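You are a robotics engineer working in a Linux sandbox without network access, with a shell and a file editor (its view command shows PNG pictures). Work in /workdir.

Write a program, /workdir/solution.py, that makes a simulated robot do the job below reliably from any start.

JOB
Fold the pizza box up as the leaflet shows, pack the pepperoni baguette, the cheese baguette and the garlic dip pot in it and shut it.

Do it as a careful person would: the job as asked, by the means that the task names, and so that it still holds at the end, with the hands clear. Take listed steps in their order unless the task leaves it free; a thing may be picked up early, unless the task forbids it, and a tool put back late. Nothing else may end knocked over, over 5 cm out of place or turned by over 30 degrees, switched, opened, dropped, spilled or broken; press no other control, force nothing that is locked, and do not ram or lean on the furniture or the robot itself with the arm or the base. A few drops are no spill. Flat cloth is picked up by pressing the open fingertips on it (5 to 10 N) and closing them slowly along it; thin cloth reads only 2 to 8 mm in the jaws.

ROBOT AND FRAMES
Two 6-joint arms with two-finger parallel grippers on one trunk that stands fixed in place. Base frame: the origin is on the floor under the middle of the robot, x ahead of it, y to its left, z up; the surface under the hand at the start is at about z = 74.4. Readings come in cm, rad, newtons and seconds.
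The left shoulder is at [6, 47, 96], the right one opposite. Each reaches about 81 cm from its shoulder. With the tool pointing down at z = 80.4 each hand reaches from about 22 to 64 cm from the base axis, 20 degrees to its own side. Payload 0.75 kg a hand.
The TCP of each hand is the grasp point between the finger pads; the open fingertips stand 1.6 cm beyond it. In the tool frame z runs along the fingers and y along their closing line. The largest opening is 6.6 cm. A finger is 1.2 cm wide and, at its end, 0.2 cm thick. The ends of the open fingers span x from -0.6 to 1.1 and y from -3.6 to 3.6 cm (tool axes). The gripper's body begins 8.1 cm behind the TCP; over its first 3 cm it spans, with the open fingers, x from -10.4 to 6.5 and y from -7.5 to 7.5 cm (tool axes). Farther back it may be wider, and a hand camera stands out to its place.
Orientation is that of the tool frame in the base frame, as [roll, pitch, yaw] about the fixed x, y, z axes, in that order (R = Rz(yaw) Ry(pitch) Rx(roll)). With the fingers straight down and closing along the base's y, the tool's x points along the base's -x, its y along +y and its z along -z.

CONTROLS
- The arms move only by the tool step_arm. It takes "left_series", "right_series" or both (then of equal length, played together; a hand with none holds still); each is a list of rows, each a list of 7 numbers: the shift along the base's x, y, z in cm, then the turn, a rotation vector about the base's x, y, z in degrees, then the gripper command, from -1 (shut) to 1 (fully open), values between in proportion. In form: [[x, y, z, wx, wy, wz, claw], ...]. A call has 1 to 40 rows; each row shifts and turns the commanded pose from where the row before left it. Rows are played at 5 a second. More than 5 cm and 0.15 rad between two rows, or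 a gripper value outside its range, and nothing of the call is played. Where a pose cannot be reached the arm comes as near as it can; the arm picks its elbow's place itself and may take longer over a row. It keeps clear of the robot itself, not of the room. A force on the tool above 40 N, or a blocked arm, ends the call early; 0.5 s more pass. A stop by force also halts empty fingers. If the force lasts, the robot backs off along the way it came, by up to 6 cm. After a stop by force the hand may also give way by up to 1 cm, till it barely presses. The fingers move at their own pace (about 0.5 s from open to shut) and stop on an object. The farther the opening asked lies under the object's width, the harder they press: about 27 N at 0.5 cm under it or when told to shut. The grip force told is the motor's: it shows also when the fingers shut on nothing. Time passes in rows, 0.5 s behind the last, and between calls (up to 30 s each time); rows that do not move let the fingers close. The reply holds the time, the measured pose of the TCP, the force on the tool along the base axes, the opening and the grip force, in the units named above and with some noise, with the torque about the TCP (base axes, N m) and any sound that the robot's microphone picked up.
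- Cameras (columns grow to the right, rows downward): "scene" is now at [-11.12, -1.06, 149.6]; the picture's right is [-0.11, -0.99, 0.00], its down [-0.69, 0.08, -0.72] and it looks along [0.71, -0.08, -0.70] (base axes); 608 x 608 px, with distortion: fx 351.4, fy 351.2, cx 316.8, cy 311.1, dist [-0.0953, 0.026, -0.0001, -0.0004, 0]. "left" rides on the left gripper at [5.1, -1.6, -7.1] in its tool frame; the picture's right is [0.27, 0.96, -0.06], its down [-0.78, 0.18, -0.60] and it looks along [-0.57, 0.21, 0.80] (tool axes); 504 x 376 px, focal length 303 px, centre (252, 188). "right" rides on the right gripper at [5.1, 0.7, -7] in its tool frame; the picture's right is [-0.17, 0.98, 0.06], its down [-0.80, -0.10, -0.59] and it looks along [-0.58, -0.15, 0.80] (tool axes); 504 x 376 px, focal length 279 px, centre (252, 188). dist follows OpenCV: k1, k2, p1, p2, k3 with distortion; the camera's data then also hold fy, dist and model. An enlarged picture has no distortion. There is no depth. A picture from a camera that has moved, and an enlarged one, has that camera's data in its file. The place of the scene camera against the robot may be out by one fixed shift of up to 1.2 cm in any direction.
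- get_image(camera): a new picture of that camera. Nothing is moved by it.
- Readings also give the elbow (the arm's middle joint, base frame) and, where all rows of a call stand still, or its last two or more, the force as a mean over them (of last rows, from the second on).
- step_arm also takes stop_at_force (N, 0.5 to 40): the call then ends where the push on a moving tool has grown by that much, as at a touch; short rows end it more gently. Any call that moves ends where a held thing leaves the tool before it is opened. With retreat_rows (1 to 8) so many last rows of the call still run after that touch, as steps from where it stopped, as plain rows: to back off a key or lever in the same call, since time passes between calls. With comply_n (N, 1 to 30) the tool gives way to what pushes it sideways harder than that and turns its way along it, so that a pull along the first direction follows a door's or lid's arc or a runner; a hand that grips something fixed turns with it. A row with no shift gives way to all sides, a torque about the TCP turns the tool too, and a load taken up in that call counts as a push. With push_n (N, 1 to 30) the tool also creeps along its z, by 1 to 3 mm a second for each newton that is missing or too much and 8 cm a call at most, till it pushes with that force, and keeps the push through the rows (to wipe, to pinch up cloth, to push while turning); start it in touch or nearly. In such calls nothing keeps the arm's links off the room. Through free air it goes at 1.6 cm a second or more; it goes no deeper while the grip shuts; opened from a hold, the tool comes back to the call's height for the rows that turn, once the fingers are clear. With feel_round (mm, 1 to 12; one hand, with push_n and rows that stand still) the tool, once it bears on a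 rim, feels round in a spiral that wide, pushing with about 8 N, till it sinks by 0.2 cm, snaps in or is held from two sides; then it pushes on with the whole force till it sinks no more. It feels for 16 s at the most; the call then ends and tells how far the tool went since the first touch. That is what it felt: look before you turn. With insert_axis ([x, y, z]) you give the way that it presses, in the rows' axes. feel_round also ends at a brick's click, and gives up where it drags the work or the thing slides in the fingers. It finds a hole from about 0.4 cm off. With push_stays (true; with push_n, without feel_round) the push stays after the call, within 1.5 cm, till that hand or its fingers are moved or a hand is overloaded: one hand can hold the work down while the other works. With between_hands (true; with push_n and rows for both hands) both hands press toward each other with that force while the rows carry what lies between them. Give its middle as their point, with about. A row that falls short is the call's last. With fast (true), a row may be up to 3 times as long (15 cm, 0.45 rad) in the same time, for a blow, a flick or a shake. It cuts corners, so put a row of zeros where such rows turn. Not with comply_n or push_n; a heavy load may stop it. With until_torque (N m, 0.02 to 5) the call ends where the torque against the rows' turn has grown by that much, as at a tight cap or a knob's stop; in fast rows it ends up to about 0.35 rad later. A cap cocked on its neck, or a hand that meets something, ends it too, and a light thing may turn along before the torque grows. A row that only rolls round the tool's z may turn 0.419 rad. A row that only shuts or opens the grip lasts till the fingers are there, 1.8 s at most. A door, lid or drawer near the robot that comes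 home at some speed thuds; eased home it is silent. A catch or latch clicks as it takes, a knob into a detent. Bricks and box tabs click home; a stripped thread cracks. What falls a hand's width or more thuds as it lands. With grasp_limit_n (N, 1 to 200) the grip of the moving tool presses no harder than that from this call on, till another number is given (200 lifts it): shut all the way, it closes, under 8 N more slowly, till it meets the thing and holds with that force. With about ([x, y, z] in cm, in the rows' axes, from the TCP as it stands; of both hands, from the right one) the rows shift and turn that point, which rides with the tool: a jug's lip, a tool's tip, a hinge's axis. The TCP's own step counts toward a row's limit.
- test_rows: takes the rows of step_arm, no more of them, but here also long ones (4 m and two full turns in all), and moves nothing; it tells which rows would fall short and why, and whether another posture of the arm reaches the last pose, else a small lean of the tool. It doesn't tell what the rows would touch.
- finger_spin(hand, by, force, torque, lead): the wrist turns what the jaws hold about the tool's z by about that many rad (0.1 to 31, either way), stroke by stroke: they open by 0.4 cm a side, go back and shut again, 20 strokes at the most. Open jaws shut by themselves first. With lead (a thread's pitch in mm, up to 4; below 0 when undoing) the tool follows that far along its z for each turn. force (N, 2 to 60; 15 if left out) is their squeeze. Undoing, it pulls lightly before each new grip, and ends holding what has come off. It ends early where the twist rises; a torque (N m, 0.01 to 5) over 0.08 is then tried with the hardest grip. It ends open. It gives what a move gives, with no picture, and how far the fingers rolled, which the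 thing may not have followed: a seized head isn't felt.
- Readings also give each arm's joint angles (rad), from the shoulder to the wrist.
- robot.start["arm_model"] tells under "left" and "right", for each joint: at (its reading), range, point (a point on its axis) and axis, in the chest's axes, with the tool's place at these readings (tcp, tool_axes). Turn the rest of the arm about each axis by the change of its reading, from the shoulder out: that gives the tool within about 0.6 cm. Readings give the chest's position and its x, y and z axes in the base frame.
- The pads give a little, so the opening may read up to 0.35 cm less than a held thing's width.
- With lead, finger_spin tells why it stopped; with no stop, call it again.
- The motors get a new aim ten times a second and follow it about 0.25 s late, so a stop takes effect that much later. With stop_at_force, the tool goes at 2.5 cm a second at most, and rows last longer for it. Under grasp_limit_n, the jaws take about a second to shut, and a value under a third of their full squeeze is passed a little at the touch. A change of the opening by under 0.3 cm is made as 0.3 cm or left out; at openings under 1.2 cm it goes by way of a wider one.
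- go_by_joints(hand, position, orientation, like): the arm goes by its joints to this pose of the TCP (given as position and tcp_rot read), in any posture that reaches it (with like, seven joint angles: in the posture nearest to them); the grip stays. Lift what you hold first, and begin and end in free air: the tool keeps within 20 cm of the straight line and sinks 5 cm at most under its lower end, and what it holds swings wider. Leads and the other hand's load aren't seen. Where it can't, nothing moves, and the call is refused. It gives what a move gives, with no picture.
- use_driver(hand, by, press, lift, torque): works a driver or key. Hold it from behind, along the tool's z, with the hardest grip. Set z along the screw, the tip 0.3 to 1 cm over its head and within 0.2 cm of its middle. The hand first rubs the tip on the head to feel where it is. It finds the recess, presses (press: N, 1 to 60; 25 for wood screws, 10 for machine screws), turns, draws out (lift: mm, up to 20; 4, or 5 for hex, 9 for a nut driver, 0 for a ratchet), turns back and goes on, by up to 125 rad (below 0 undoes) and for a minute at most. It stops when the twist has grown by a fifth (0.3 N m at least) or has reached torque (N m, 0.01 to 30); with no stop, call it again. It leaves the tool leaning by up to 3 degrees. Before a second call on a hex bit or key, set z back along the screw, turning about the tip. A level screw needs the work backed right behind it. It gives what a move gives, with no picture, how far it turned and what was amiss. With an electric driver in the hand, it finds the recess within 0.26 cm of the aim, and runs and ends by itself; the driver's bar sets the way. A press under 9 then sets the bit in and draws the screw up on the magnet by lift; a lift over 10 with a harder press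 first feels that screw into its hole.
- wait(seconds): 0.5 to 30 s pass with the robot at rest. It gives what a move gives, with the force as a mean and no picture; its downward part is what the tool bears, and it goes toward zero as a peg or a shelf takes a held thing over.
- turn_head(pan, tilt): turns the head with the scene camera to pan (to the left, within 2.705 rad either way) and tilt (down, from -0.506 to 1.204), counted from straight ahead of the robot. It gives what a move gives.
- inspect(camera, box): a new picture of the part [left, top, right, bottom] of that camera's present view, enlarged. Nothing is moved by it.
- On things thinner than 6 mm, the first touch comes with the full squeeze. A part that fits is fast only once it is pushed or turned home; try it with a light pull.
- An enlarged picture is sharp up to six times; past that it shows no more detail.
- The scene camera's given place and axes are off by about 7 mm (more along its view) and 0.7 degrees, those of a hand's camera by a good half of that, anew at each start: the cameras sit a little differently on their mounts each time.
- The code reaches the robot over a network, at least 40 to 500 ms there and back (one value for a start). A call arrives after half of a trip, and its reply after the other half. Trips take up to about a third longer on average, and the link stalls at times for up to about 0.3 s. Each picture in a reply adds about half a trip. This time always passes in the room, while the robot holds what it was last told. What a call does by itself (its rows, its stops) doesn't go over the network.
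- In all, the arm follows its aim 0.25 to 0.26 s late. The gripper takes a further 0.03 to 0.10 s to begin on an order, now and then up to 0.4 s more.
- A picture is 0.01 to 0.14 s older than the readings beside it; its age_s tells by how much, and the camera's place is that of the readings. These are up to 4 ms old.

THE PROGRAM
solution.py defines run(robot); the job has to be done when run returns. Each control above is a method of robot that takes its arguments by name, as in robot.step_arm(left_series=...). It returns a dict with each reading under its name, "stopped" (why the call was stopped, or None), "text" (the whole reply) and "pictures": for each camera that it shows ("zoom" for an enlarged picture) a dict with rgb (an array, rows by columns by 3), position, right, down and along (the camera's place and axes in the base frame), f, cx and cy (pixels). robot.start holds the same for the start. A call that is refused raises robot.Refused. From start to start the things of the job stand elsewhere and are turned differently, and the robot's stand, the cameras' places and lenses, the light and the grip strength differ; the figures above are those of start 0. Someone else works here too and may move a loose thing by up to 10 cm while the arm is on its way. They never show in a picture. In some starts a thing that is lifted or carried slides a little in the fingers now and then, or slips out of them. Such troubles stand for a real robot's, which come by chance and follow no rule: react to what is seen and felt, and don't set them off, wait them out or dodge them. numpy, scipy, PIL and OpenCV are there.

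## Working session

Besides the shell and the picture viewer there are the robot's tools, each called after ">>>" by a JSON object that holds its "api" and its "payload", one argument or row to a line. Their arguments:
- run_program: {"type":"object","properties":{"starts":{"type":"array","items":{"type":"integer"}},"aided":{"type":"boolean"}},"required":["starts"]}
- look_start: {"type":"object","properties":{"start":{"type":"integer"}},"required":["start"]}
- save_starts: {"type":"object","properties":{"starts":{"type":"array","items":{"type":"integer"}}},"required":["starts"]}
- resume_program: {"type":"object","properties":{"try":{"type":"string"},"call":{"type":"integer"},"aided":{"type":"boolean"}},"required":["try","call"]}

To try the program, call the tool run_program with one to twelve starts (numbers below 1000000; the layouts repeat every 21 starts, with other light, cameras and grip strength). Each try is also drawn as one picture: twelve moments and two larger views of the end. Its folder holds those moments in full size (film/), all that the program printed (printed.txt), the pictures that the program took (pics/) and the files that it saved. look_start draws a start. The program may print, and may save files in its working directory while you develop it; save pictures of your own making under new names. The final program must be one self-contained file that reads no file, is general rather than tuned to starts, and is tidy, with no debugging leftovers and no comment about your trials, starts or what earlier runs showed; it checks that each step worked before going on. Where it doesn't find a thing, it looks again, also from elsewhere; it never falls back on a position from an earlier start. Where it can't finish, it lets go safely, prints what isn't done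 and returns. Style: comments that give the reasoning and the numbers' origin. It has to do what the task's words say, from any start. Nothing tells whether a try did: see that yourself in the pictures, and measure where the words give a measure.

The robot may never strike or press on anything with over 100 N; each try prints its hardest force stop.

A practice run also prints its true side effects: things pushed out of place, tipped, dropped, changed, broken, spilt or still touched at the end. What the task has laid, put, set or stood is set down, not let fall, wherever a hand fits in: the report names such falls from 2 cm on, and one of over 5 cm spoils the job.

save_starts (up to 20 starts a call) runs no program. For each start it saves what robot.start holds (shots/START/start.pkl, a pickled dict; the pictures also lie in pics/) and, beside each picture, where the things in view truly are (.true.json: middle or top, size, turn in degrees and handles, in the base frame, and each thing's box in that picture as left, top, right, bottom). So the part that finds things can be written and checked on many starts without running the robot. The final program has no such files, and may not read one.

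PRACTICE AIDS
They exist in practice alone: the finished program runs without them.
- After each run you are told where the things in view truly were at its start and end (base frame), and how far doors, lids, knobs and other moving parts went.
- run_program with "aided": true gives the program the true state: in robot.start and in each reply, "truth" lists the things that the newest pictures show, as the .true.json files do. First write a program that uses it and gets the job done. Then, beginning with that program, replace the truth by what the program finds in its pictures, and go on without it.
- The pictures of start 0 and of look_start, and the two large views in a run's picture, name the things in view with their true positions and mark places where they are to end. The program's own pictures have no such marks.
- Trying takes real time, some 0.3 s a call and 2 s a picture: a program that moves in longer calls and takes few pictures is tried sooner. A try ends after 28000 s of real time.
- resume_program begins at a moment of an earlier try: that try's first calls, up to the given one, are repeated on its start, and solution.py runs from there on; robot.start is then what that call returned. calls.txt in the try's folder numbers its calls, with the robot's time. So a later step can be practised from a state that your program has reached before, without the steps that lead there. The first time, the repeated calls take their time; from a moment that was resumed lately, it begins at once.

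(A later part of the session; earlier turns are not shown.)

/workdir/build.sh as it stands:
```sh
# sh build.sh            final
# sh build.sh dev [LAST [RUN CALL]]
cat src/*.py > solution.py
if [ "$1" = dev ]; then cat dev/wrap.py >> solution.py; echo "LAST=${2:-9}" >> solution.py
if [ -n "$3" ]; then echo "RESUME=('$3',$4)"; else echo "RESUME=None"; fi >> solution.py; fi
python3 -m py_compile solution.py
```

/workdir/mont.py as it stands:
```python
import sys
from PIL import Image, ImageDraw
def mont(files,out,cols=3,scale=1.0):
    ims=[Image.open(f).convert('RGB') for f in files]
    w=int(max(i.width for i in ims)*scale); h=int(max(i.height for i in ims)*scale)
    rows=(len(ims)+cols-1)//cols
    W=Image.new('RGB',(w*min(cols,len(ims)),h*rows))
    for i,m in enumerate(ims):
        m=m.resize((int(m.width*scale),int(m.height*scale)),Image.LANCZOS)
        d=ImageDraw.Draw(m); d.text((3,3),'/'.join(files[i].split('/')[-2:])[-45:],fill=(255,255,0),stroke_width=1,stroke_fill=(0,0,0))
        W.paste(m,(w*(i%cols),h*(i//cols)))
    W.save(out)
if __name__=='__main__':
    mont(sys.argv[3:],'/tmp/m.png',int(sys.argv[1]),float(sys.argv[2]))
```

>>> {"api": "run_program", "payload": {
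  "starts": [205,206,207,208,209,210,211,212]
}}

```text
start 205: the program ran to its end; ended at 2021 s after 764 calls; force stops 1, the hardest at 40 N; side effects: none; picture: runs/077_start205/film.png
truly, at the start (base frame, cm): pizza box middle [47.1, -10.6, 74.4], turned 2.0 degrees; pepperoni baguette middle [36.9, -42.8, 75.6], turned 71.0 degrees; pizza box inside top [47.1, -10.4, 74.6], turned 2.0 degrees; cheese baguette middle [45.4, -47.8, 75.6], turned 33.0 degrees; garlic dip pot middle [62.5, 28.5, 75.5], turned -72.0 degrees; pizza box left back ear middle [34.1, 1.9, 74.4], turned to 0.0 degrees (shut 90.0, open 0.0); pizza box back wall middle [46.6, 2.5, 74.4], turned to -0.0 degrees (shut 90.0, open 0.0); pizza box left lid wing middle [34.5, 14.9, 74.4], turned to 0.0 degrees (shut 90.0, open 0.0); pizza box left side middle [34.5, -11.1, 74.4], turned to 0.0 degrees (shut 90.0, open 0.0); pizza box left front ear middle [35.0, -24.3, 74.4], turned to -0.0 degrees (shut 90.0, open 0.0); pizza box lid middle [46.1, 15.0, 74.4], turned to 0.0 degrees (shut 90.0, open 0.0); pizza box inner wall middle [47.8, -29.1, 74.4], turned to 0.0 degrees (shut 90.0, open 0.0); pizza box wall top middle [47.7, -26.4, 74.4], turned to 0.0 degrees (shut 90.0, open 0.0); pizza box front wall middle [47.6, -23.7, 74.4], turned to -0.0 degrees (shut 90.0, open 0.0); baking tray middle [41.4, -46.5, 74.7], turned -108.0 degrees; pizza box right back ear middle [59.1, 2.9, 74.4], turned to 0.0 degrees (shut 90.0, open 0.0)
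truly, at the end (base frame, cm): pizza box middle [41.6, -10.0, 74.4], turned 1.0 degrees; garlic dip pot middle [41.8, -3.8, 75.8], turned -117.0 degrees; baking tray middle [41.5, -46.5, 74.7], turned -108.0 degrees
truly, parts that move: pizza box left back ear turns from 90 (shut) to 0 (open) degrees: 0 at the start, -5.6 to 172 on the way, 89.5 at the end; pizza box back wall turns from 90 (shut) to 0 (open) degrees: -0 at the start, -1.8 to 90.8 on the way, 87.5 at the end; pizza box left lid wing turns from 90 (shut) to 0 (open) degrees: 0 at the start, 0 to 165.6 on the way, 97.3 at the end; pizza box left side turns from 90 (shut) to 0 (open) degrees: 0 at the start, 0 to 137.2 on the way, 89.2 at the end; pizza box left front ear turns from 90 (shut) to 0 (open) degrees: -0 at the start, -5.6 to 172 on the way, 89.6 at the end; pizza box lid turns from 90 (shut) to 0 (open) degrees: 0 at the start, -2.3 to 93.6 on the way, 93.6 at the end; pizza box inner wall turns from 90 (shut) to 0 (open) degrees: 0 at the start, 0 to 109.1 on the way, 92.7 at the end; pizza box wall top turns from 90 (shut) to 0 (open) degrees: 0 at the start, -0.1 to 104.4 on the way, 86.5 at the end
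The box is folded, packed and shut.

start 206: the program ran to its end; ended at 2593 s after 977 calls; force stops 30, the hardest at 59 N; side effects: none; picture: runs/077_start206/film.png
truly, at the start (base frame, cm): pizza box middle [37.5, -6.8, 73.4], turned 32.0 degrees; pepperoni baguette middle [58.6, -43.0, 74.5], turned 100.0 degrees; pizza box inside top [37.4, -6.7, 73.5], turned 32.0 degrees; cheese baguette middle [67.6, -46.7, 74.5], turned -129.0 degrees; garlic dip pot middle [38.7, 40.4, 74.5], turned 98.0 degrees; pizza box back wall middle [30.5, 4.3, 73.4], turned to -0.0 degrees (shut 90.0, open 0.0); pizza box right back ear middle [41.2, 10.9, 73.4], turned to 0.0 degrees (shut 90.0, open 0.0); pizza box lid middle [23.9, 14.9, 73.4], turned to 0.0 degrees (shut 90.0, open 0.0); pizza box right lid wing middle [33.5, 21.4, 73.4], turned to 0.0 degrees (shut 90.0, open 0.0); pizza box right side middle [48.1, -0.1, 73.4], turned to 0.0 degrees (shut 90.0, open 0.0); pizza box left front ear middle [33.8, -24.7, 73.4], turned to 0.0 degrees (shut 90.0, open 0.0); pizza box inner wall middle [47.3, -22.5, 73.4], turned to 0.0 degrees (shut 90.0, open 0.0); pizza box wall top middle [45.8, -20.2, 73.4], turned to -0.0 degrees (shut 90.0, open 0.0); pizza box front wall middle [44.4, -17.9, 73.4], turned to -0.0 degrees (shut 90.0, open 0.0); pizza box left side middle [26.8, -13.5, 73.4], turned to 0.0 degrees (shut 90.0, open 0.0); pizza box lid flap middle [17.5, 25.2, 73.4], turned to 0.0 degrees (shut 90.0, open 0.0)
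truly, at the end (base frame, cm): pizza box middle [44.0, -6.6, 73.4], turned -5.0 degrees; garlic dip pot middle [44.6, -0.8, 74.8], turned 97.0 degrees
truly, parts that move: pizza box back wall turns from 90 (shut) to 0 (open) degrees: -0 at the start, -0 to 90.8 on the way, 87.3 at the end; pizza box right back ear turns from 90 (shut) to 0 (open) degrees: 0 at the start, -1.4 to 172 on the way, 89.5 at the end; pizza box lid turns from 90 (shut) to 0 (open) degrees: 0 at the start, -2.4 to 92 on the way, 92 at the end; pizza box right lid wing turns from 90 (shut) to 0 (open) degrees: 0 at the start, 0 to 160.5 on the way, 93.9 at the end; pizza box right side turns from 90 (shut) to 0 (open) degrees: 0 at the start, -6.1 to 134.2 on the way, 91.5 at the end; pizza box left front ear turns from 90 (shut) to 0 (open) degrees: 0 at the start, -0.4 to 172 on the way, 89.6 at the end; pizza box inner wall turns from 90 (shut) to 0 (open) degrees: 0 at the start, -2.2 to 109.2 on the way, 98 at the end; pizza box wall top turns from 90 (shut) to 0 (open) degrees: -0 at the start, -0 to 96.9 on the way, 81 at the end
The box is folded, packed and shut.

start 207: the program ran to its end; ended at 1736 s after 762 calls; force stops 0; side effects: none; picture: runs/077_start207/film.png
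truly, at the start (base frame, cm): pizza box middle [37.5, -13.2, 75.1], turned -6.0 degrees; pepperoni baguette middle [43.5, -45.2, 76.2], turned 6.0 degrees; pizza box inside top [37.5, -13.1, 75.2], turned -6.0 degrees; cheese baguette middle [48.0, -53.7, 76.2], turned 16.0 degrees; garlic dip pot middle [54.4, 24.2, 76.2], turned 171.0 degrees; pizza box left back ear middle [26.4, 1.0, 75.1], turned to 0.0 degrees (shut 90.0, open 0.0); pizza box left side middle [25.0, -11.9, 75.1], turned to 0.0 degrees (shut 90.0, open 0.0); pizza box back wall middle [38.9, -0.2, 75.1], turned to -0.0 degrees (shut 90.0, open 0.0); pizza box left lid wing middle [28.7, 13.8, 75.1], turned to 0.0 degrees (shut 90.0, open 0.0); pizza box lid middle [40.2, 12.3, 75.1], turned to 0.0 degrees (shut 90.0, open 0.0); pizza box left front ear middle [23.6, -25.1, 75.1], turned to -0.0 degrees (shut 90.0, open 0.0); pizza box right back ear middle [51.3, -1.6, 75.1], turned to 0.0 degrees (shut 90.0, open 0.0); pizza box inner wall middle [35.5, -31.6, 75.1], turned to 0.0 degrees (shut 90.0, open 0.0); pizza box wall top middle [35.8, -29.0, 75.1], turned to 0.0 degrees (shut 90.0, open 0.0); pizza box right side middle [50.0, -14.6, 75.1], turned to 0.0 degrees (shut 90.0, open 0.0); pizza box front wall middle [36.1, -26.2, 75.1], turned to -0.0 degrees (shut 90.0, open 0.0)
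truly, at the end (base frame, cm): pizza box middle [40.3, -17.3, 75.1], turned 4.0 degrees; garlic dip pot middle [39.8, -10.8, 76.5], turned -174.0 degrees; baking tray middle [46.0, -50.7, 75.4], turned -161.0 degrees; pizza box wall top middle [40.9, -27.6, 79.9], turned to 85.3 degrees (shut 90.0, open 0.0); pizza box front wall middle [41.0, -27.9, 77.5], turned to 89.4 degrees (shut 90.0, open 0.0); pizza box inner wall middle [40.9, -27.2, 77.6], turned to 93.9 degrees (shut 90.0, open 0.0); pizza box lid flap middle [40.9, -26.8, 77.5], turned to 86.0 degrees (shut 90.0, open 0.0)
truly, parts that move: pizza box left back ear turns from 90 (shut) to 0 (open) degrees: 0 at the start, -6.8 to 172 on the way, 89.4 at the end; pizza box left side turns from 90 (shut) to 0 (open) degrees: 0 at the start, 0 to 137.8 on the way, 89.8 at the end; pizza box back wall turns from 90 (shut) to 0 (open) degrees: -0 at the start, -4.1 to 90.6 on the way, 87.5 at the end; pizza box left lid wing turns from 90 (shut) to 0 (open) degrees: 0 at the start, 0 to 160.7 on the way, 93.8 at the end; pizza box lid turns from 90 (shut) to 0 (open) degrees: 0 at the start, -2.3 to 93.8 on the way, 93.8 at the end; pizza box left front ear turns from 90 (shut) to 0 (open) degrees: -0 at the start, -6.8 to 172 on the way, 89.6 at the end; pizza box right back ear turns from 90 (shut) to 0 (open) degrees: 0 at the start, -1.5 to 172 on the way, 89.5 at the end; pizza box inner wall turns from 90 (shut) to 0 (open) degrees: 0 at the start, 0 to 109.6 on the way, 93.9 at the end
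The box is folded, packed and shut.

start 208: the program ran to its end; ended at 2052 s after 766 calls; force stops 1, the hardest at 40 N; side effects: none; picture: runs/077_start208/film.png
truly, at the start (base frame, cm): pizza box middle [45.2, 3.4, 74.8], turned 3.0 degrees; pepperoni baguette middle [59.9, -44.6, 75.9], turned 176.0 degrees; pizza box inside top [45.2, 3.5, 74.9], turned 3.0 degrees; cheese baguette middle [62.7, -37.8, 75.9], turned 3.0 degrees; garlic dip pot middle [27.0, 43.1, 75.8], turned 91.0 degrees; pizza box left front ear middle [33.3, -10.4, 74.8], turned to -0.0 degrees (shut 90.0, open 0.0); pizza box inner wall middle [46.0, -15.1, 74.8], turned to 0.0 degrees (shut 90.0, open 0.0); pizza box wall top middle [45.9, -12.4, 74.8], turned to 0.0 degrees (shut 90.0, open 0.0); pizza box front wall middle [45.8, -9.7, 74.8], turned to -0.0 degrees (shut 90.0, open 0.0); pizza box left side middle [32.6, 2.8, 74.8], turned to 0.0 degrees (shut 90.0, open 0.0); pizza box left back ear middle [32.1, 15.8, 74.8], turned to 0.0 degrees (shut 90.0, open 0.0); pizza box right front ear middle [58.3, -9.3, 74.8], turned to -0.0 degrees (shut 90.0, open 0.0); pizza box back wall middle [44.6, 16.4, 74.8], turned to -0.0 degrees (shut 90.0, open 0.0); pizza box left lid wing middle [32.4, 28.8, 74.8], turned to 0.0 degrees (shut 90.0, open 0.0); baking tray middle [60.4, -41.1, 75.1], turned -25.0 degrees; pizza box right side middle [57.7, 3.9, 74.8], turned to 0.0 degrees (shut 90.0, open 0.0)
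truly, at the end (base frame, cm): pizza box middle [41.5, -9.6, 74.8], turned 1.0 degrees; garlic dip pot middle [41.8, -3.9, 76.1], turned 135.0 degrees; baking tray middle [60.4, -41.1, 75.1], turned -25.0 degrees
truly, parts that move: pizza box left front ear turns from 90 (shut) to 0 (open) degrees: -0 at the start, -6.2 to 172 on the way, 89.6 at the end; pizza box inner wall turns from 90 (shut) to 0 (open) degrees: 0 at the start, 0 to 106.8 on the way, 96.2 at the end; pizza box wall top turns from 90 (shut) to 0 (open) degrees: 0 at the start, 0 to 102.7 on the way, 82.8 at the end; pizza box front wall turns from 90 (shut) to 0 (open) degrees: -0 at the start, -1.6 to 90.8 on the way, 89.5 at the end; pizza box left side turns from 90 (shut) to 0 (open) degrees: 0 at the start, 0 to 137.5 on the way, 90.5 at the end; pizza box left back ear turns from 90 (shut) to 0 (open) degrees: 0 at the start, -6.2 to 172 on the way, 89.4 at the end; pizza box right front ear turns from 90 (shut) to 0 (open) degrees: -0 at the start, -19.4 to 172 on the way, 89.6 at the end; pizza box back wall turns from 90 (shut) to 0 (open) degrees: -0 at the start, -0 to 90.7 on the way, 87.5 at the end
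The box is folded, packed and shut.

start 209: the program ran to its end; ended at 1938 s after 745 calls; force stops 1, the hardest at 40 N; side effects: none; picture: runs/077_start209/film.png
truly, at the start (base frame, cm): pizza box middle [43.8, -14.1, 73.6], turned 0.0 degrees; pepperoni baguette middle [26.7, -51.3, 74.7], turned -25.0 degrees; pizza box inside top [43.8, -13.9, 73.7], turned 0.0 degrees; cheese baguette middle [27.3, -59.4, 74.7], turned -25.0 degrees; garlic dip pot middle [51.1, 33.7, 74.6], turned -63.0 degrees; pizza box left back ear middle [31.3, -1.0, 73.6], turned to 0.0 degrees (shut 90.0, open 0.0); pizza box left side middle [31.2, -14.0, 73.6], turned to 0.0 degrees (shut 90.0, open 0.0); pizza box left lid wing middle [32.3, 12.0, 73.6], turned to 0.0 degrees (shut 90.0, open 0.0); pizza box back wall middle [43.8, -1.0, 73.6], turned to -0.0 degrees (shut 90.0, open 0.0); pizza box left front ear middle [31.1, -27.2, 73.6], turned to -0.0 degrees (shut 90.0, open 0.0); pizza box lid middle [43.9, 11.6, 73.6], turned to 0.0 degrees (shut 90.0, open 0.0); pizza box inner wall middle [43.7, -32.6, 73.6], turned to 0.0 degrees (shut 90.0, open 0.0); baking tray middle [26.7, -54.8, 73.9], turned -8.0 degrees; pizza box wall top middle [43.7, -29.9, 73.6], turned to 0.0 degrees (shut 90.0, open 0.0); pizza box front wall middle [43.7, -27.1, 73.6], turned to -0.0 degrees (shut 90.0, open 0.0); pizza box right back ear middle [56.4, -1.1, 73.6], turned to 0.0 degrees (shut 90.0, open 0.0)
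truly, at the end (base frame, cm): pizza box middle [41.4, -10.9, 73.6], turned -1.0 degrees; garlic dip pot middle [41.5, -5.1, 74.9], turned -63.0 degrees; baking tray middle [26.7, -54.8, 73.9], turned -8.0 degrees; pizza box wall top middle [41.3, -21.3, 78.4], turned to 84.8 degrees (shut 90.0, open 0.0); pizza box front wall middle [41.3, -21.6, 76.0], turned to 89.4 degrees (shut 90.0, open 0.0)
truly, parts that move: pizza box left back ear turns from 90 (shut) to 0 (open) degrees: 0 at the start, -9.4 to 172 on the way, 89.7 at the end; pizza box left side turns from 90 (shut) to 0 (open) degrees: 0 at the start, 0 to 139 on the way, 90.1 at the end; pizza box left lid wing turns from 90 (shut) to 0 (open) degrees: 0 at the start, -0.1 to 155.5 on the way, 90.9 at the end; pizza box back wall turns from 90 (shut) to 0 (open) degrees: -0 at the start, -0.4 to 90.7 on the way, 87.5 at the end; pizza box left front ear turns from 90 (shut) to 0 (open) degrees: -0 at the start, -9.4 to 172 on the way, 89.6 at the end; pizza box lid turns from 90 (shut) to 0 (open) degrees: 0 at the start, -2.3 to 93.9 on the way, 93.9 at the end; pizza box inner wall turns from 90 (shut) to 0 (open) degrees: 0 at the start, 0 to 107.9 on the way, 94.3 at the end; pizza box wall top turns from 90 (shut) to 0 (open) degrees: 0 at the start, 0 to 101.5 on the way, 84.8 at the end
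The box is folded, packed and shut.

start 210: the program ran to its end; ended at 1742 s after 783 calls; force stops 2, the hardest at 40 N; side effects: none; picture: runs/077_start210/film.png
truly, at the start (base frame, cm): pizza box middle [41.9, -10.1, 74.5], turned -8.0 degrees; pepperoni baguette middle [44.8, -55.5, 75.6], turned -104.0 degrees; pizza box inside top [41.9, -10.0, 74.7], turned -8.0 degrees; cheese baguette middle [33.3, -50.2, 75.6], turned -112.0 degrees; garlic dip pot middle [41.2, 39.2, 75.5], turned -126.0 degrees; pizza box inner wall middle [39.3, -28.5, 74.5], turned to 0.0 degrees (shut 90.0, open 0.0); pizza box wall top middle [39.7, -25.8, 74.5], turned to 0.0 degrees (shut 90.0, open 0.0); pizza box left front ear middle [27.6, -21.6, 74.5], turned to -0.0 degrees (shut 90.0, open 0.0); pizza box front wall middle [40.1, -23.1, 74.5], turned to -0.0 degrees (shut 90.0, open 0.0); pizza box left back ear middle [31.2, 4.5, 74.5], turned to 0.0 degrees (shut 90.0, open 0.0); pizza box back wall middle [43.6, 2.8, 74.5], turned to -0.0 degrees (shut 90.0, open 0.0); pizza box left side middle [29.4, -8.4, 74.5], turned to 0.0 degrees (shut 90.0, open 0.0); pizza box left lid wing middle [33.9, 17.1, 74.5], turned to 0.0 degrees (shut 90.0, open 0.0); pizza box lid middle [45.3, 15.2, 74.5], turned to 0.0 degrees (shut 90.0, open 0.0); pizza box right front ear middle [52.5, -25.0, 74.5], turned to -0.0 degrees (shut 90.0, open 0.0); baking tray middle [40.0, -52.2, 74.9], turned 73.0 degrees
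truly, at the end (base frame, cm): pizza box middle [41.7, -11.7, 74.5], turned 8.0 degrees; garlic dip pot middle [41.0, -5.8, 75.8], turned -126.0 degrees; baking tray middle [40.8, -52.7, 74.9], turned 72.0 degrees; pizza box wall top middle [43.1, -21.9, 79.4], turned to 84.9 degrees (shut 90.0, open 0.0); pizza box front wall middle [43.1, -22.3, 77.0], turned to 89.4 degrees (shut 90.0, open 0.0)
truly, parts that move: pizza box inner wall turns from 90 (shut) to 0 (open) degrees: 0 at the start, 0 to 107.7 on the way, 94.2 at the end; pizza box wall top turns from 90 (shut) to 0 (open) degrees: 0 at the start, -0.1 to 103.5 on the way, 84.9 at the end; pizza box left front ear turns from 90 (shut) to 0 (open) degrees: -0 at the start, -8 to 172 on the way, 89.6 at the end; pizza box front wall turns from 90 (shut) to 0 (open) degrees: -0 at the start, -1.8 to 90.8 on the way, 89.4 at the end; pizza box left back ear turns from 90 (shut) to 0 (open) degrees: 0 at the start, -8 to 172 on the way, 89.4 at the end; pizza box back wall turns from 90 (shut) to 0 (open) degrees: -0 at the start, -0.8 to 90.6 on the way, 87.5 at the end; pizza box left side turns from 90 (shut) to 0 (open) degrees: 0 at the start, 0 to 138.3 on the way, 90.3 at the end; pizza box left lid wing turns from 90 (shut) to 0 (open) degrees: 0 at the start, 0 to 158.1 on the way, 92.1 at the end
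Letting go and looking again: the cheese baguette did not come along.
Letting go and looking again: the cheese baguette did not come along.
The box is folded, packed and shut.

start 211: the program ran to its end; ended at 2013 s after 767 calls; force stops 6, the hardest at 47 N; side effects: none; picture: runs/077_start211/film.png
truly, at the start (base frame, cm): pizza box middle [38.3, -14.1, 73.2], turned 24.0 degrees; pepperoni baguette middle [51.7, -44.0, 74.3], turned -9.0 degrees; pizza box inside top [38.2, -14.0, 73.4], turned 24.0 degrees; cheese baguette middle [50.6, -52.5, 74.3], turned -166.0 degrees; garlic dip pot middle [34.8, 40.7, 74.3], turned -45.0 degrees; pizza box back wall middle [32.9, -2.2, 73.2], turned to -0.0 degrees (shut 90.0, open 0.0); pizza box inner wall middle [45.9, -31.0, 73.2], turned to 0.0 degrees (shut 90.0, open 0.0); pizza box wall top middle [44.8, -28.5, 73.2], turned to 0.0 degrees (shut 90.0, open 0.0); baking tray middle [51.8, -46.9, 73.6], turned 2.0 degrees; pizza box right back ear middle [44.3, 2.9, 73.2], turned to 0.0 degrees (shut 90.0, open 0.0); pizza box left front ear middle [32.3, -31.4, 73.2], turned to -0.0 degrees (shut 90.0, open 0.0); pizza box lid middle [27.7, 9.2, 73.2], turned to 0.0 degrees (shut 90.0, open 0.0); pizza box front wall middle [43.7, -26.0, 73.2], turned to -0.0 degrees (shut 90.0, open 0.0); pizza box right lid wing middle [38.1, 14.3, 73.2], turned to 0.0 degrees (shut 90.0, open 0.0); pizza box left back ear middle [21.5, -7.5, 73.2], turned to 0.0 degrees (shut 90.0, open 0.0); pizza box right side middle [49.7, -8.9, 73.2], turned to 0.0 degrees (shut 90.0, open 0.0)
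truly, at the end (base frame, cm): pizza box middle [42.5, -10.0, 73.2], turned -1.0 degrees; garlic dip pot middle [42.6, -3.9, 74.6], turned -45.0 degrees; baking tray middle [52.0, -47.0, 73.6], turned 3.0 degrees; paper napkins middle [67.0, 62.4, 79.6], turned -72.0 degrees; lid middle [69.8, 45.6, 84.9], turned -78.0 degrees
truly, parts that move: pizza box back wall turns from 90 (shut) to 0 (open) degrees: -0 at the start, -0.2 to 90.7 on the way, 88.2 at the end; pizza box inner wall turns from 90 (shut) to 0 (open) degrees: 0 at the start, 0 to 109.5 on the way, 96.5 at the end; pizza box wall top turns from 90 (shut) to 0 (open) degrees: 0 at the start, 0 to 100.1 on the way, 82.6 at the end; pizza box right back ear turns from 90 (shut) to 0 (open) degrees: 0 at the start, -2.3 to 172 on the way, 90.6 at the end; pizza box left front ear turns from 90 (shut) to 0 (open) degrees: -0 at the start, -0 to 172 on the way, 89.6 at the end; pizza box lid turns from 90 (shut) to 0 (open) degrees: 0 at the start, -2.2 to 93.1 on the way, 93.1 at the end; pizza box front wall turns from 90 (shut) to 0 (open) degrees: -0 at the start, -2.1 to 91.3 on the way, 89.4 at the end; pizza box right lid wing turns from 90 (shut) to 0 (open) degrees: 0 at the start, 0 to 164.9 on the way, 96.8 at the end
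The box is folded, packed and shut.

start 212: the program ran to its end; ended at 2571 s after 1094 calls; force stops 0; side effects: none; picture: runs/077_start212/film.png
truly, at the start (base frame, cm): pizza box middle [42.3, -15.3, 74.6], turned 3.0 degrees; pepperoni baguette middle [29.9, -47.8, 75.7], turned 60.0 degrees; pizza box inside top [42.3, -15.2, 74.8], turned 3.0 degrees; cheese baguette middle [33.3, -55.1, 75.7], turned 27.0 degrees; garlic dip pot middle [49.1, 30.0, 75.7], turned 46.0 degrees; pizza box left back ear middle [29.1, -3.0, 74.6], turned to 0.0 degrees (shut 90.0, open 0.0); pizza box left lid wing middle [29.4, 10.0, 74.6], turned to 0.0 degrees (shut 90.0, open 0.0); pizza box back wall middle [41.6, -2.3, 74.6], turned to -0.0 degrees (shut 90.0, open 0.0); pizza box left side middle [29.7, -16.0, 74.6], turned to 0.0 degrees (shut 90.0, open 0.0); baking tray middle [31.5, -50.9, 74.9], turned -135.0 degrees; pizza box left front ear middle [30.4, -29.2, 74.6], turned to -0.0 degrees (shut 90.0, open 0.0); pizza box lid middle [41.0, 10.2, 74.6], turned to -0.0 degrees (shut 90.0, open 0.0); pizza box inner wall middle [43.2, -33.8, 74.6], turned to 0.0 degrees (shut 90.0, open 0.0); pizza box wall top middle [43.1, -31.1, 74.6], turned to -0.0 degrees (shut 90.0, open 0.0); pizza box front wall middle [42.9, -28.4, 74.6], turned to -0.0 degrees (shut 90.0, open 0.0); pizza box right back ear middle [54.1, -1.7, 74.6], turned to 0.0 degrees (shut 90.0, open 0.0)
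truly, at the end (base frame, cm): pizza box middle [39.1, -10.9, 74.6], turned 3.0 degrees; garlic dip pot middle [38.8, -4.8, 76.0], turned 46.0 degrees; baking tray middle [31.5, -50.9, 74.9], turned -135.0 degrees; pizza box wall top middle [39.7, -21.3, 79.4], turned to 86.6 degrees (shut 90.0, open 0.0); pizza box front wall middle [39.7, -21.6, 77.0], turned to 89.4 degrees (shut 90.0, open 0.0)
truly, parts that move: pizza box left back ear turns from 90 (shut) to 0 (open) degrees: 0 at the start, -4.5 to 172 on the way, 89.4 at the end; pizza box left lid wing turns from 90 (shut) to 0 (open) degrees: 0 at the start, 0 to 165.7 on the way, 98.1 at the end; pizza box back wall turns from 90 (shut) to 0 (open) degrees: -0 at the start, -0.3 to 90.7 on the way, 87.5 at the end; pizza box left side turns from 90 (shut) to 0 (open) degrees: 0 at the start, 0 to 136.7 on the way, 90.3 at the end; pizza box left front ear turns from 90 (shut) to 0 (open) degrees: -0 at the start, -4.6 to 172 on the way, 89.6 at the end; pizza box lid turns from 90 (shut) to 0 (open) degrees: -0 at the start, -3 to 94.1 on the way, 94.1 at the end; pizza box inner wall turns from 90 (shut) to 0 (open) degrees: 0 at the start, 0 to 108.9 on the way, 92.5 at the end; pizza box wall top turns from 90 (shut) to 0 (open) degrees: -0 at the start, -0 to 102.8 on the way, 86.6 at the end
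The box is folded, packed and shut.
```

```bash
cd /workdir && cmp solution.py bak/076/solution.py && for s in 205 206 207 208 209 210 211 212; do ls runs/077_start$s/pics/*zoom.png | sort -V | tail -2; done > /tmp/fl.txt; cat /tmp/fl.txt | tr '\n' ' '; python3 mont.py 4 0.55 $(cat /tmp/fl.txt)
```

```text
runs/077_start205/pics/760_zoom.png runs/077_start205/pics/812_zoom.png runs/077_start206/pics/977_zoom.png runs/077_start206/pics/1029_zoom.png runs/077_start207/pics/751_zoom.png runs/077_start207/pics/804_zoom.png runs/077_start208/pics/765_zoom.png runs/077_start208/pics/816_zoom.png runs/077_start209/pics/740_zoom.png runs/077_start209/pics/793_zoom.png runs/077_start210/pics/775_zoom.png runs/077_start210/pics/828_zoom.png runs/077_start211/pics/757_zoom.png runs/077_start211/pics/811_zoom.png runs/077_start212/pics/1090_zoom.png runs/077_start212/pics/1142_zoom.png 
```

View /tmp/m.png

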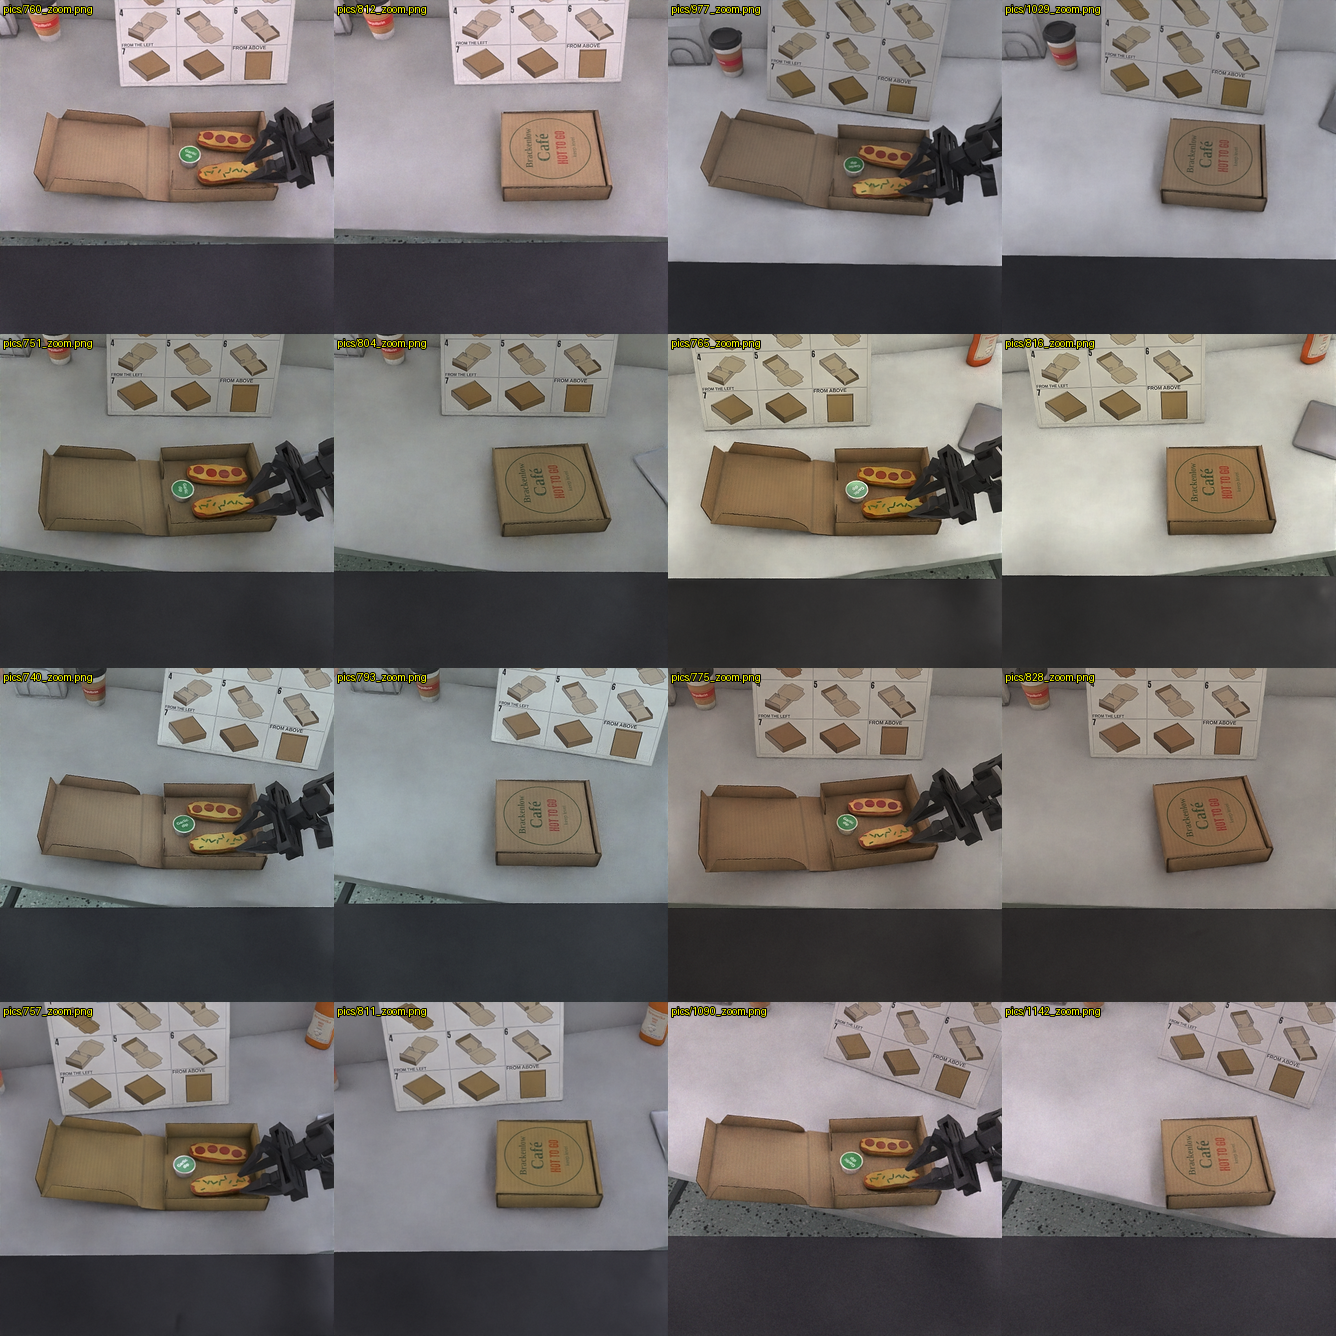

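```bash
cd /workdir && head -5 runs/077_start206/calls.txt | cut -c1-250; grep -n -i "stop" runs/077_start206/calls.txt | cut -c1-200 | head -50
```

```text
1 4.4 s step_arm
2 5.8 s turn_head
3 6.3 s get_image
4 7.5 s inspect
5 14.7 s step_arm
```

```bash
cd /workdir && cat dev/wrap.py && cat ev.py && sh build.sh dev
```

```text
# ======== development wrapper
import pickle,sys,os,time as _t,traceback
np.set_printoptions(precision=2,suppress=True,linewidth=250)
_SH={'left side':'sL','right side':'sR','left front ear':'feL','right front ear':'feR','left back ear':'beL','right back ear':'beR','front wall':'fw','wall top':'top','inner wall':'in','back wall':'bw','lid':'lid','left lid wing':'wL','right lid wing':'wR','lid flap':'flap'}
_MINE={'sL':'near side','sR':'far side','feL':'near front ear','feR':'far front ear','beL':'near back ear','beR':'far back ear','fw':'front wall','top':'top strip','in':'inner wall','bw':'back wall','lid':'lid','wL':'near wing','wR':'far wing','flap':'flap'}
def _log(*a,f='log.txt'):
    for g in {f,'v.txt'}: print(*a,file=open(g,'a'))
def _where():
    f=sys._getframe(); 
    while f and (f.f_code.co_name.startswith(('_','<')) or hasattr(Rig,f.f_code.co_name)): f=f.f_back
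    return f.f_code.co_name
class _Proxy:
    def __init__(s,r): s.r=r; s.start=r.start; s.Refused=r.Refused; s.n=0; s.T={}; s.shown={}; s.note(r.start); s.rig=None
    def note(s,r):
        s.time=r.get('time',s.__dict__.get('time',0))
        for t in r.get('truth') or []:
            n='cuplid' if t['name']=='lid' else t['name'].replace('pizza box ',''); s.T[_SH.get(n,n)]=t
    def angles(s):
        sw=(lambda n:n.translate(str.maketrans('LR','RL'))) if s.rig.box.lid_side<0 else (lambda n:n)
        return {n:s.T[sw(n)]['now'] for n in _MINE if sw(n) in s.T}
    def __getattr__(s,name):
        def _call(**k):
            r=getattr(s.r,name)(**k); s.n+=1; s.note(r)
            for key in r:
                if 'reach' in key or key=='heard' or (key=='stopped' and r[key]): _log('   !',s.n,_where(),key[:10],str(r[key])[:85])
            return r
        return _call
def _wrap(name,before=None,after=None):
    f=getattr(Rig,name)
    def _g(self,*a,**k):
        if type(self) is Rehearsal: return f(self,*a,**k)
        _P.rig=self
        if before: before(self,*a,**k)
        r=f(self,*a,**k)
        if after: after(self,r,*a,**k)
        return r
    setattr(Rig,name,_g)
def _save(rig): pickle.dump((([a.__dict__ for a in rig.arms],rig.box and (rig.box.origin,rig.box.yaw,rig.box.lid_side,rig.box.angles),rig.camera_tilt),_P.step),open(f'st{_P.n}.pkl','wb'))
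def _attempt(rig,move,*g,**k):
    _save(rig); _log(f'@{_P.n} t={_P.time:.0f}',getattr(move,'func',move).__name__,*['%g,%g,%g'%(*v.origin[:2],v.yaw) if isinstance(v,Box) else (v.centre.round(1),round(v.yaw),round(v.width,1).item()) if isinstance(v,Food) else '' if isinstance(v,tuple) else v for v in getattr(move,'keywords',{}).values()])
def _off(b,t):
    if not t: return []
    d=b.origin[:2]-t['centre'][:2]; d0=_P.shown.setdefault('d0',d)
    return ['POSERR',d-d0] if np.linalg.norm(d-d0)>.3 else []
def _new(n,v):
    r=abs(_P.shown.get('w'+n,1e3)-v)>4; _P.shown['w'+n]=v; return r
def _surveyed(rig,r,*groups,**k):
    b=rig.box; t=_P.T.get('pizza box'); A=_P.angles(); names=[n for g in groups for n in g]+['back wall']*(_P.step==4)
    _log('   =',b.origin[:2].round(1),'%.0f'%b.yaw,*_off(b,t),*[f"{n}={b.angles[m]:.0f}"+(f"({A[n]:.0f})" if n in A else '') for n,m in _MINE.items() if m in names or (abs(b.angles[m]-A.get(n,b.angles[m]))>8 and _new(n,A[n]))],'p%d'%max(int(f.split('_')[0]) for f in os.listdir('pics')))
def _went(rig,r,arm,*spots,**k):
    A=_P.angles(); t=_P.T.get('pizza box'); b=rig.box
    if t: A.update(x=t['centre'][0]*10,y=t['centre'][1]*10,yaw=t['yaw'],tilt=t['tilt'])
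    ch={n:v for n,v in A.items() if abs(v-_P.shown.get(n,0))>1.4}; _P.shown.update(ch)
    _log('     ',_P.n,_where()[:12],arm.name[0],np.round(spots[-1].point,1),'e',((arm.pose()[0]-rig.pose(spots[-1],arm.flip)[0])@b.basis).round(1),'F',(arm.force@b.basis).astype(int),'w%.1f'%arm.opening,*[f'{n}={v:.0f}' for n,v in ch.items()],f='v.txt')
def _chose(rig,r,arm,way,*c,**k):
    st=max(rig.strain(arm,*rig.pose(s,arm.flip)[:2],walls=k.get('walls')) for s in way(*r))
    _log('     chose',_where(),arm.name[0],r,arm.flip,'strain %.1f'%st,f='log.txt' if st>.5 else 'v.txt')
_wrap('attempt',_attempt); _wrap('survey',None,_surveyed); _wrap('go',None,_went); _wrap('choose',None,_chose)
_wrap('bear_down',None,lambda rig,r,arm,push:_log('      press',arm.name[0],rig.box.local(arm.pose()[0]),f='v.txt'))
_cal=calibrate
def calibrate(hand,shots):
    e,fit=_cal(hand,shots); _log('cal',hand,len(shots),'%.2f'%fit,np.degrees(e[:6]).round(1),e[6:12].round(1)); return e,fit
_lfb=look_for_blank
def look_for_blank(rig):
    _lfb(rig); _save(rig)
    thirds=[rig.enlarged(np.array(list(product((18,82),(y,y+50),rig.box.origin[2:])))) for y in (-75,15)]
    _log('food',*['%d,%d:%.1f/%.2f'%(*rig.box.place([*f.centre,0])[:2],f.width,f.colour) for w in (POT,CHEESE) for f in find_food(thirds,rig.box,w)])
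_print=print
def print(*a,**k):
    if 'file' in k: _print(*a,**k)
    else: _log('   #',*a)
_run=run; _STEPS=['set_up','fold_sides','fold_ears','fold_front','fold_lid_edges','pack','shut']
def run(robot):
    global _P
    _P=_Proxy(robot); first=0; state=None
    if RESUME:
        state,first=pickle.load(open(f'/workdir/runs/{RESUME[0]}/st{RESUME[1]}.pkl','rb')); _P.n=RESUME[1]; _P.start=_P.wait(seconds=.5)
    def _mk(i,f):
        def _step(rig):
            _P.rig=rig; _P.step=i
            if i==0 and state: [a.__dict__.update(d) for a,d in zip(rig.arms,state[0])]; rig.box=Box(*state[1]); rig.camera_tilt=state[2]; rig.overview=rig.picture('scene')
            if i>=first and i<=LAST: _save(rig); _log(f'@{_P.n} STEP',f.__name__); f(rig)
        return _step
    for i,n in enumerate(_STEPS): globals()[n]=_mk(i,globals()[n])
    try: _run(_P)
    except Exception: _log(traceback.format_exc()[-900:])
    _log('END',_P.n,'t=%.0f'%_P.time,*([f'{n}={v:.0f}' for n,v in _P.angles().items()] if _P.rig.box else []))
# only the noteworthy events of a dev run: retries, stops, repeats, end state
import sys,glob,re
for d in sorted(glob.glob(f'/workdir/runs/{sys.argv[1]}*')):
    L=open(d+'/log.txt').read().split('\n'); out=[]; last=None; drags=0; cur=''
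    for l in L:
        m=re.match(r'@(\d+) t=\d+ (.*)',l)
        if m:
            name=re.sub(r'\(.*','',m[2]).strip(); cur='@'+m[1]+' '+name
            if 'drag' in name: drags+=1; continue
            if name==last: out.append('AGAIN '+cur+' after'+res)
            last=name
        elif l.startswith('   ='):
            if 'drag' not in cur: res=re.sub(r' p\d+$','',re.sub(' +',' ',l[4:]))
            if 'POSERR' in l: out.append(cur+re.sub(' +',' ',l))
        elif 'click' in l: pass
        elif l.startswith(('   !','   #')): out.append(re.sub(' +',' ',l).replace('stopped stopped in ','').replace('Letting go and looking again','RETRY')[:75])
        elif 'chose' in l and float(l.split()[-1])>2: out.append(l.strip())
        elif l.startswith(('END','Trace','  File')) or 'Error' in l: out.append(l)
    print('##',d.split('/')[-1],drags,'drags |',' | '.join(out)[:2500])
```

>>> {"api": "run_program", "payload": {
  "starts": [206,211,210],
  "aided": true
}}

```text
start 206: the program ran to its end; ended at 2533 s after 968 calls; force stops 26, the hardest at 54 N; side effects: none; picture: runs/078_start206/film.png
truly, at the start (base frame, cm): pizza box middle [37.5, -6.8, 73.4], turned 32.0 degrees; pepperoni baguette middle [58.6, -43.0, 74.5], turned 100.0 degrees; pizza box inside top [37.4, -6.7, 73.5], turned 32.0 degrees; cheese baguette middle [67.6, -46.7, 74.5], turned -129.0 degrees; garlic dip pot middle [38.7, 40.4, 74.5], turned 98.0 degrees; pizza box back wall middle [30.5, 4.3, 73.4], turned to -0.0 degrees (shut 90.0, open 0.0); pizza box right back ear middle [41.2, 10.9, 73.4], turned to 0.0 degrees (shut 90.0, open 0.0); pizza box lid middle [23.9, 14.9, 73.4], turned to 0.0 degrees (shut 90.0, open 0.0); pizza box right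 lid wing middle [33.5, 21.4, 73.4], turned to 0.0 degrees (shut 90.0, open 0.0); pizza box right side middle [48.1, -0.1, 73.4], turned to 0.0 degrees (shut 90.0, open 0.0); pizza box left front ear middle [33.8, -24.7, 73.4], turned to 0.0 degrees (shut 90.0, open 0.0); pizza box inner wall middle [47.3, -22.5, 73.4], turned to 0.0 degrees (shut 90.0, open 0.0); pizza box wall top middle [45.8, -20.2, 73.4], turned to -0.0 degrees (shut 90.0, open 0.0); pizza box front wall middle [44.4, -17.9, 73.4], turned to -0.0 degrees (shut 90.0, open 0.0); pizza box left side middle [26.8, -13.5, 73.4], turned to 0.0 degrees (shut 90.0, open 0.0); pizza box lid flap middle [17.5, 25.2, 73.4], turned to 0.0 degrees (shut 90.0, open 0.0)
truly, at the end (base frame, cm): pizza box middle [44.3, -6.6, 73.4], turned -3.0 degrees; garlic dip pot middle [45.0, -0.8, 74.8], turned 98.0 degrees
truly, parts that move: pizza box back wall turns from 90 (shut) to 0 (open) degrees: -0 at the start, -0 to 90.7 on the way, 86.4 at the end; pizza box right back ear turns from 90 (shut) to 0 (open) degrees: 0 at the start, -1.8 to 172 on the way, 89.4 at the end; pizza box lid turns from 90 (shut) to 0 (open) degrees: 0 at the start, -2.5 to 83.1 on the way, 82.9 at the end; pizza box right lid wing turns from 90 (shut) to 0 (open) degrees: 0 at the start, 0 to 156.4 on the way, 90.7 at the end; pizza box right side turns from 90 (shut) to 0 (open) degrees: 0 at the start, -7.6 to 135.2 on the way, 91.3 at the end; pizza box left front ear turns from 90 (shut) to 0 (open) degrees: 0 at the start, -0.4 to 172 on the way, 89.6 at the end; pizza box inner wall turns from 90 (shut) to 0 (open) degrees: 0 at the start, -0.3 to 109 on the way, 84.2 at the end; pizza box wall top turns from 90 (shut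) to 0 (open) degrees: -0 at the start, -0 to 99.4 on the way, 95 at the end

start 211: the program ran to its end; ended at 1927 s after 737 calls; force stops 0; side effects: none; picture: runs/078_start211/film.png
truly, at the start (base frame, cm): pizza box middle [38.3, -14.1, 73.2], turned 24.0 degrees; pepperoni baguette middle [51.7, -44.0, 74.3], turned -9.0 degrees; pizza box inside top [38.2, -14.0, 73.4], turned 24.0 degrees; cheese baguette middle [50.6, -52.5, 74.3], turned -166.0 degrees; garlic dip pot middle [34.8, 40.7, 74.3], turned -45.0 degrees; pizza box back wall middle [32.9, -2.2, 73.2], turned to -0.0 degrees (shut 90.0, open 0.0); pizza box inner wall middle [45.9, -31.0, 73.2], turned to 0.0 degrees (shut 90.0, open 0.0); pizza box wall top middle [44.8, -28.5, 73.2], turned to 0.0 degrees (shut 90.0, open 0.0); baking tray middle [51.8, -46.9, 73.6], turned 2.0 degrees; pizza box right back ear middle [44.3, 2.9, 73.2], turned to 0.0 degrees (shut 90.0, open 0.0); pizza box left front ear middle [32.3, -31.4, 73.2], turned to -0.0 degrees (shut 90.0, open 0.0); pizza box lid middle [27.7, 9.2, 73.2], turned to 0.0 degrees (shut 90.0, open 0.0); pizza box front wall middle [43.7, -26.0, 73.2], turned to -0.0 degrees (shut 90.0, open 0.0); pizza box right lid wing middle [38.1, 14.3, 73.2], turned to 0.0 degrees (shut 90.0, open 0.0); pizza box left back ear middle [21.5, -7.5, 73.2], turned to 0.0 degrees (shut 90.0, open 0.0); pizza box right side middle [49.7, -8.9, 73.2], turned to 0.0 degrees (shut 90.0, open 0.0)
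truly, at the end (base frame, cm): pizza box middle [42.5, -10.5, 73.2], turned -2.0 degrees; garlic dip pot middle [42.8, -4.8, 74.6], turned -46.0 degrees; baking tray middle [51.8, -46.9, 73.6], turned 2.0 degrees; paper napkins middle [67.0, 62.4, 79.6], turned -72.0 degrees; lid middle [69.8, 45.6, 84.9], turned -78.0 degrees
truly, parts that move: pizza box back wall turns from 90 (shut) to 0 (open) degrees: -0 at the start, -0 to 90.6 on the way, 87.5 at the end; pizza box inner wall turns from 90 (shut) to 0 (open) degrees: 0 at the start, 0 to 108.6 on the way, 94.9 at the end; pizza box wall top turns from 90 (shut) to 0 (open) degrees: 0 at the start, 0 to 99.9 on the way, 84.2 at the end; pizza box right back ear turns from 90 (shut) to 0 (open) degrees: 0 at the start, -5.7 to 172 on the way, 89.5 at the end; pizza box left front ear turns from 90 (shut) to 0 (open) degrees: -0 at the start, -2.7 to 172 on the way, 89.6 at the end; pizza box lid turns from 90 (shut) to 0 (open) degrees: 0 at the start, -2.4 to 93.8 on the way, 93.8 at the end; pizza box front wall turns from 90 (shut) to 0 (open) degrees: -0 at the start, -2 to 91.2 on the way, 89.4 at the end; pizza box right lid wing turns from 90 (shut) to 0 (open) degrees: 0 at the start, 0 to 172 on the way, 101.1 at the end

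start 210: the program ran to its end; ended at 1758 s after 790 calls; force stops 1, the hardest at 40 N; side effects: none; picture: runs/078_start210/film.png
truly, at the start (base frame, cm): pizza box middle [41.9, -10.1, 74.5], turned -8.0 degrees; pepperoni baguette middle [44.8, -55.5, 75.6], turned -104.0 degrees; pizza box inside top [41.9, -10.0, 74.7], turned -8.0 degrees; cheese baguette middle [33.3, -50.2, 75.6], turned -112.0 degrees; garlic dip pot middle [41.2, 39.2, 75.5], turned -126.0 degrees; pizza box inner wall middle [39.3, -28.5, 74.5], turned to 0.0 degrees (shut 90.0, open 0.0); pizza box wall top middle [39.7, -25.8, 74.5], turned to 0.0 degrees (shut 90.0, open 0.0); pizza box left front ear middle [27.6, -21.6, 74.5], turned to -0.0 degrees (shut 90.0, open 0.0); pizza box front wall middle [40.1, -23.1, 74.5], turned to -0.0 degrees (shut 90.0, open 0.0); pizza box left back ear middle [31.2, 4.5, 74.5], turned to 0.0 degrees (shut 90.0, open 0.0); pizza box back wall middle [43.6, 2.8, 74.5], turned to -0.0 degrees (shut 90.0, open 0.0); pizza box left side middle [29.4, -8.4, 74.5], turned to 0.0 degrees (shut 90.0, open 0.0); pizza box left lid wing middle [33.9, 17.1, 74.5], turned to 0.0 degrees (shut 90.0, open 0.0); pizza box lid middle [45.3, 15.2, 74.5], turned to 0.0 degrees (shut 90.0, open 0.0); pizza box right front ear middle [52.5, -25.0, 74.5], turned to -0.0 degrees (shut 90.0, open 0.0); baking tray middle [40.0, -52.2, 74.9], turned 73.0 degrees
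truly, at the end (base frame, cm): pizza box middle [40.3, -15.3, 74.5], turned -2.0 degrees; garlic dip pot middle [40.9, -9.1, 75.8], turned -110.0 degrees; baking tray middle [41.5, -53.1, 74.9], turned 71.0 degrees; pizza box wall top middle [40.0, -25.6, 79.4], turned to 83.1 degrees (shut 90.0, open 0.0); pizza box front wall middle [40.0, -25.9, 77.0], turned to 89.4 degrees (shut 90.0, open 0.0); pizza box inner wall middle [40.0, -25.2, 77.1], turned to 96.0 degrees (shut 90.0, open 0.0); pizza box lid flap middle [40.0, -24.8, 76.8], turned to 85.8 degrees (shut 90.0, open 0.0)
truly, parts that move: pizza box inner wall turns from 90 (shut) to 0 (open) degrees: 0 at the start, 0 to 109.4 on the way, 96 at the end; pizza box wall top turns from 90 (shut) to 0 (open) degrees: 0 at the start, 0 to 101.5 on the way, 83.1 at the end; pizza box left front ear turns from 90 (shut) to 0 (open) degrees: -0 at the start, -8.8 to 172 on the way, 89.6 at the end; pizza box front wall turns from 90 (shut) to 0 (open) degrees: -0 at the start, -1.9 to 90.8 on the way, 89.4 at the end; pizza box left back ear turns from 90 (shut) to 0 (open) degrees: 0 at the start, -8.8 to 172 on the way, 89.4 at the end; pizza box back wall turns from 90 (shut) to 0 (open) degrees: -0 at the start, -0 to 90.7 on the way, 87.5 at the end; pizza box left side turns from 90 (shut) to 0 (open) degrees: 0 at the start, 0 to 138.7 on the way, 90.3 at the end; pizza box left lid wing turns from 90 (shut) to 0 (open) degrees: 0 at the start, 0 to 162.2 on the way, 96.3 at the end
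```

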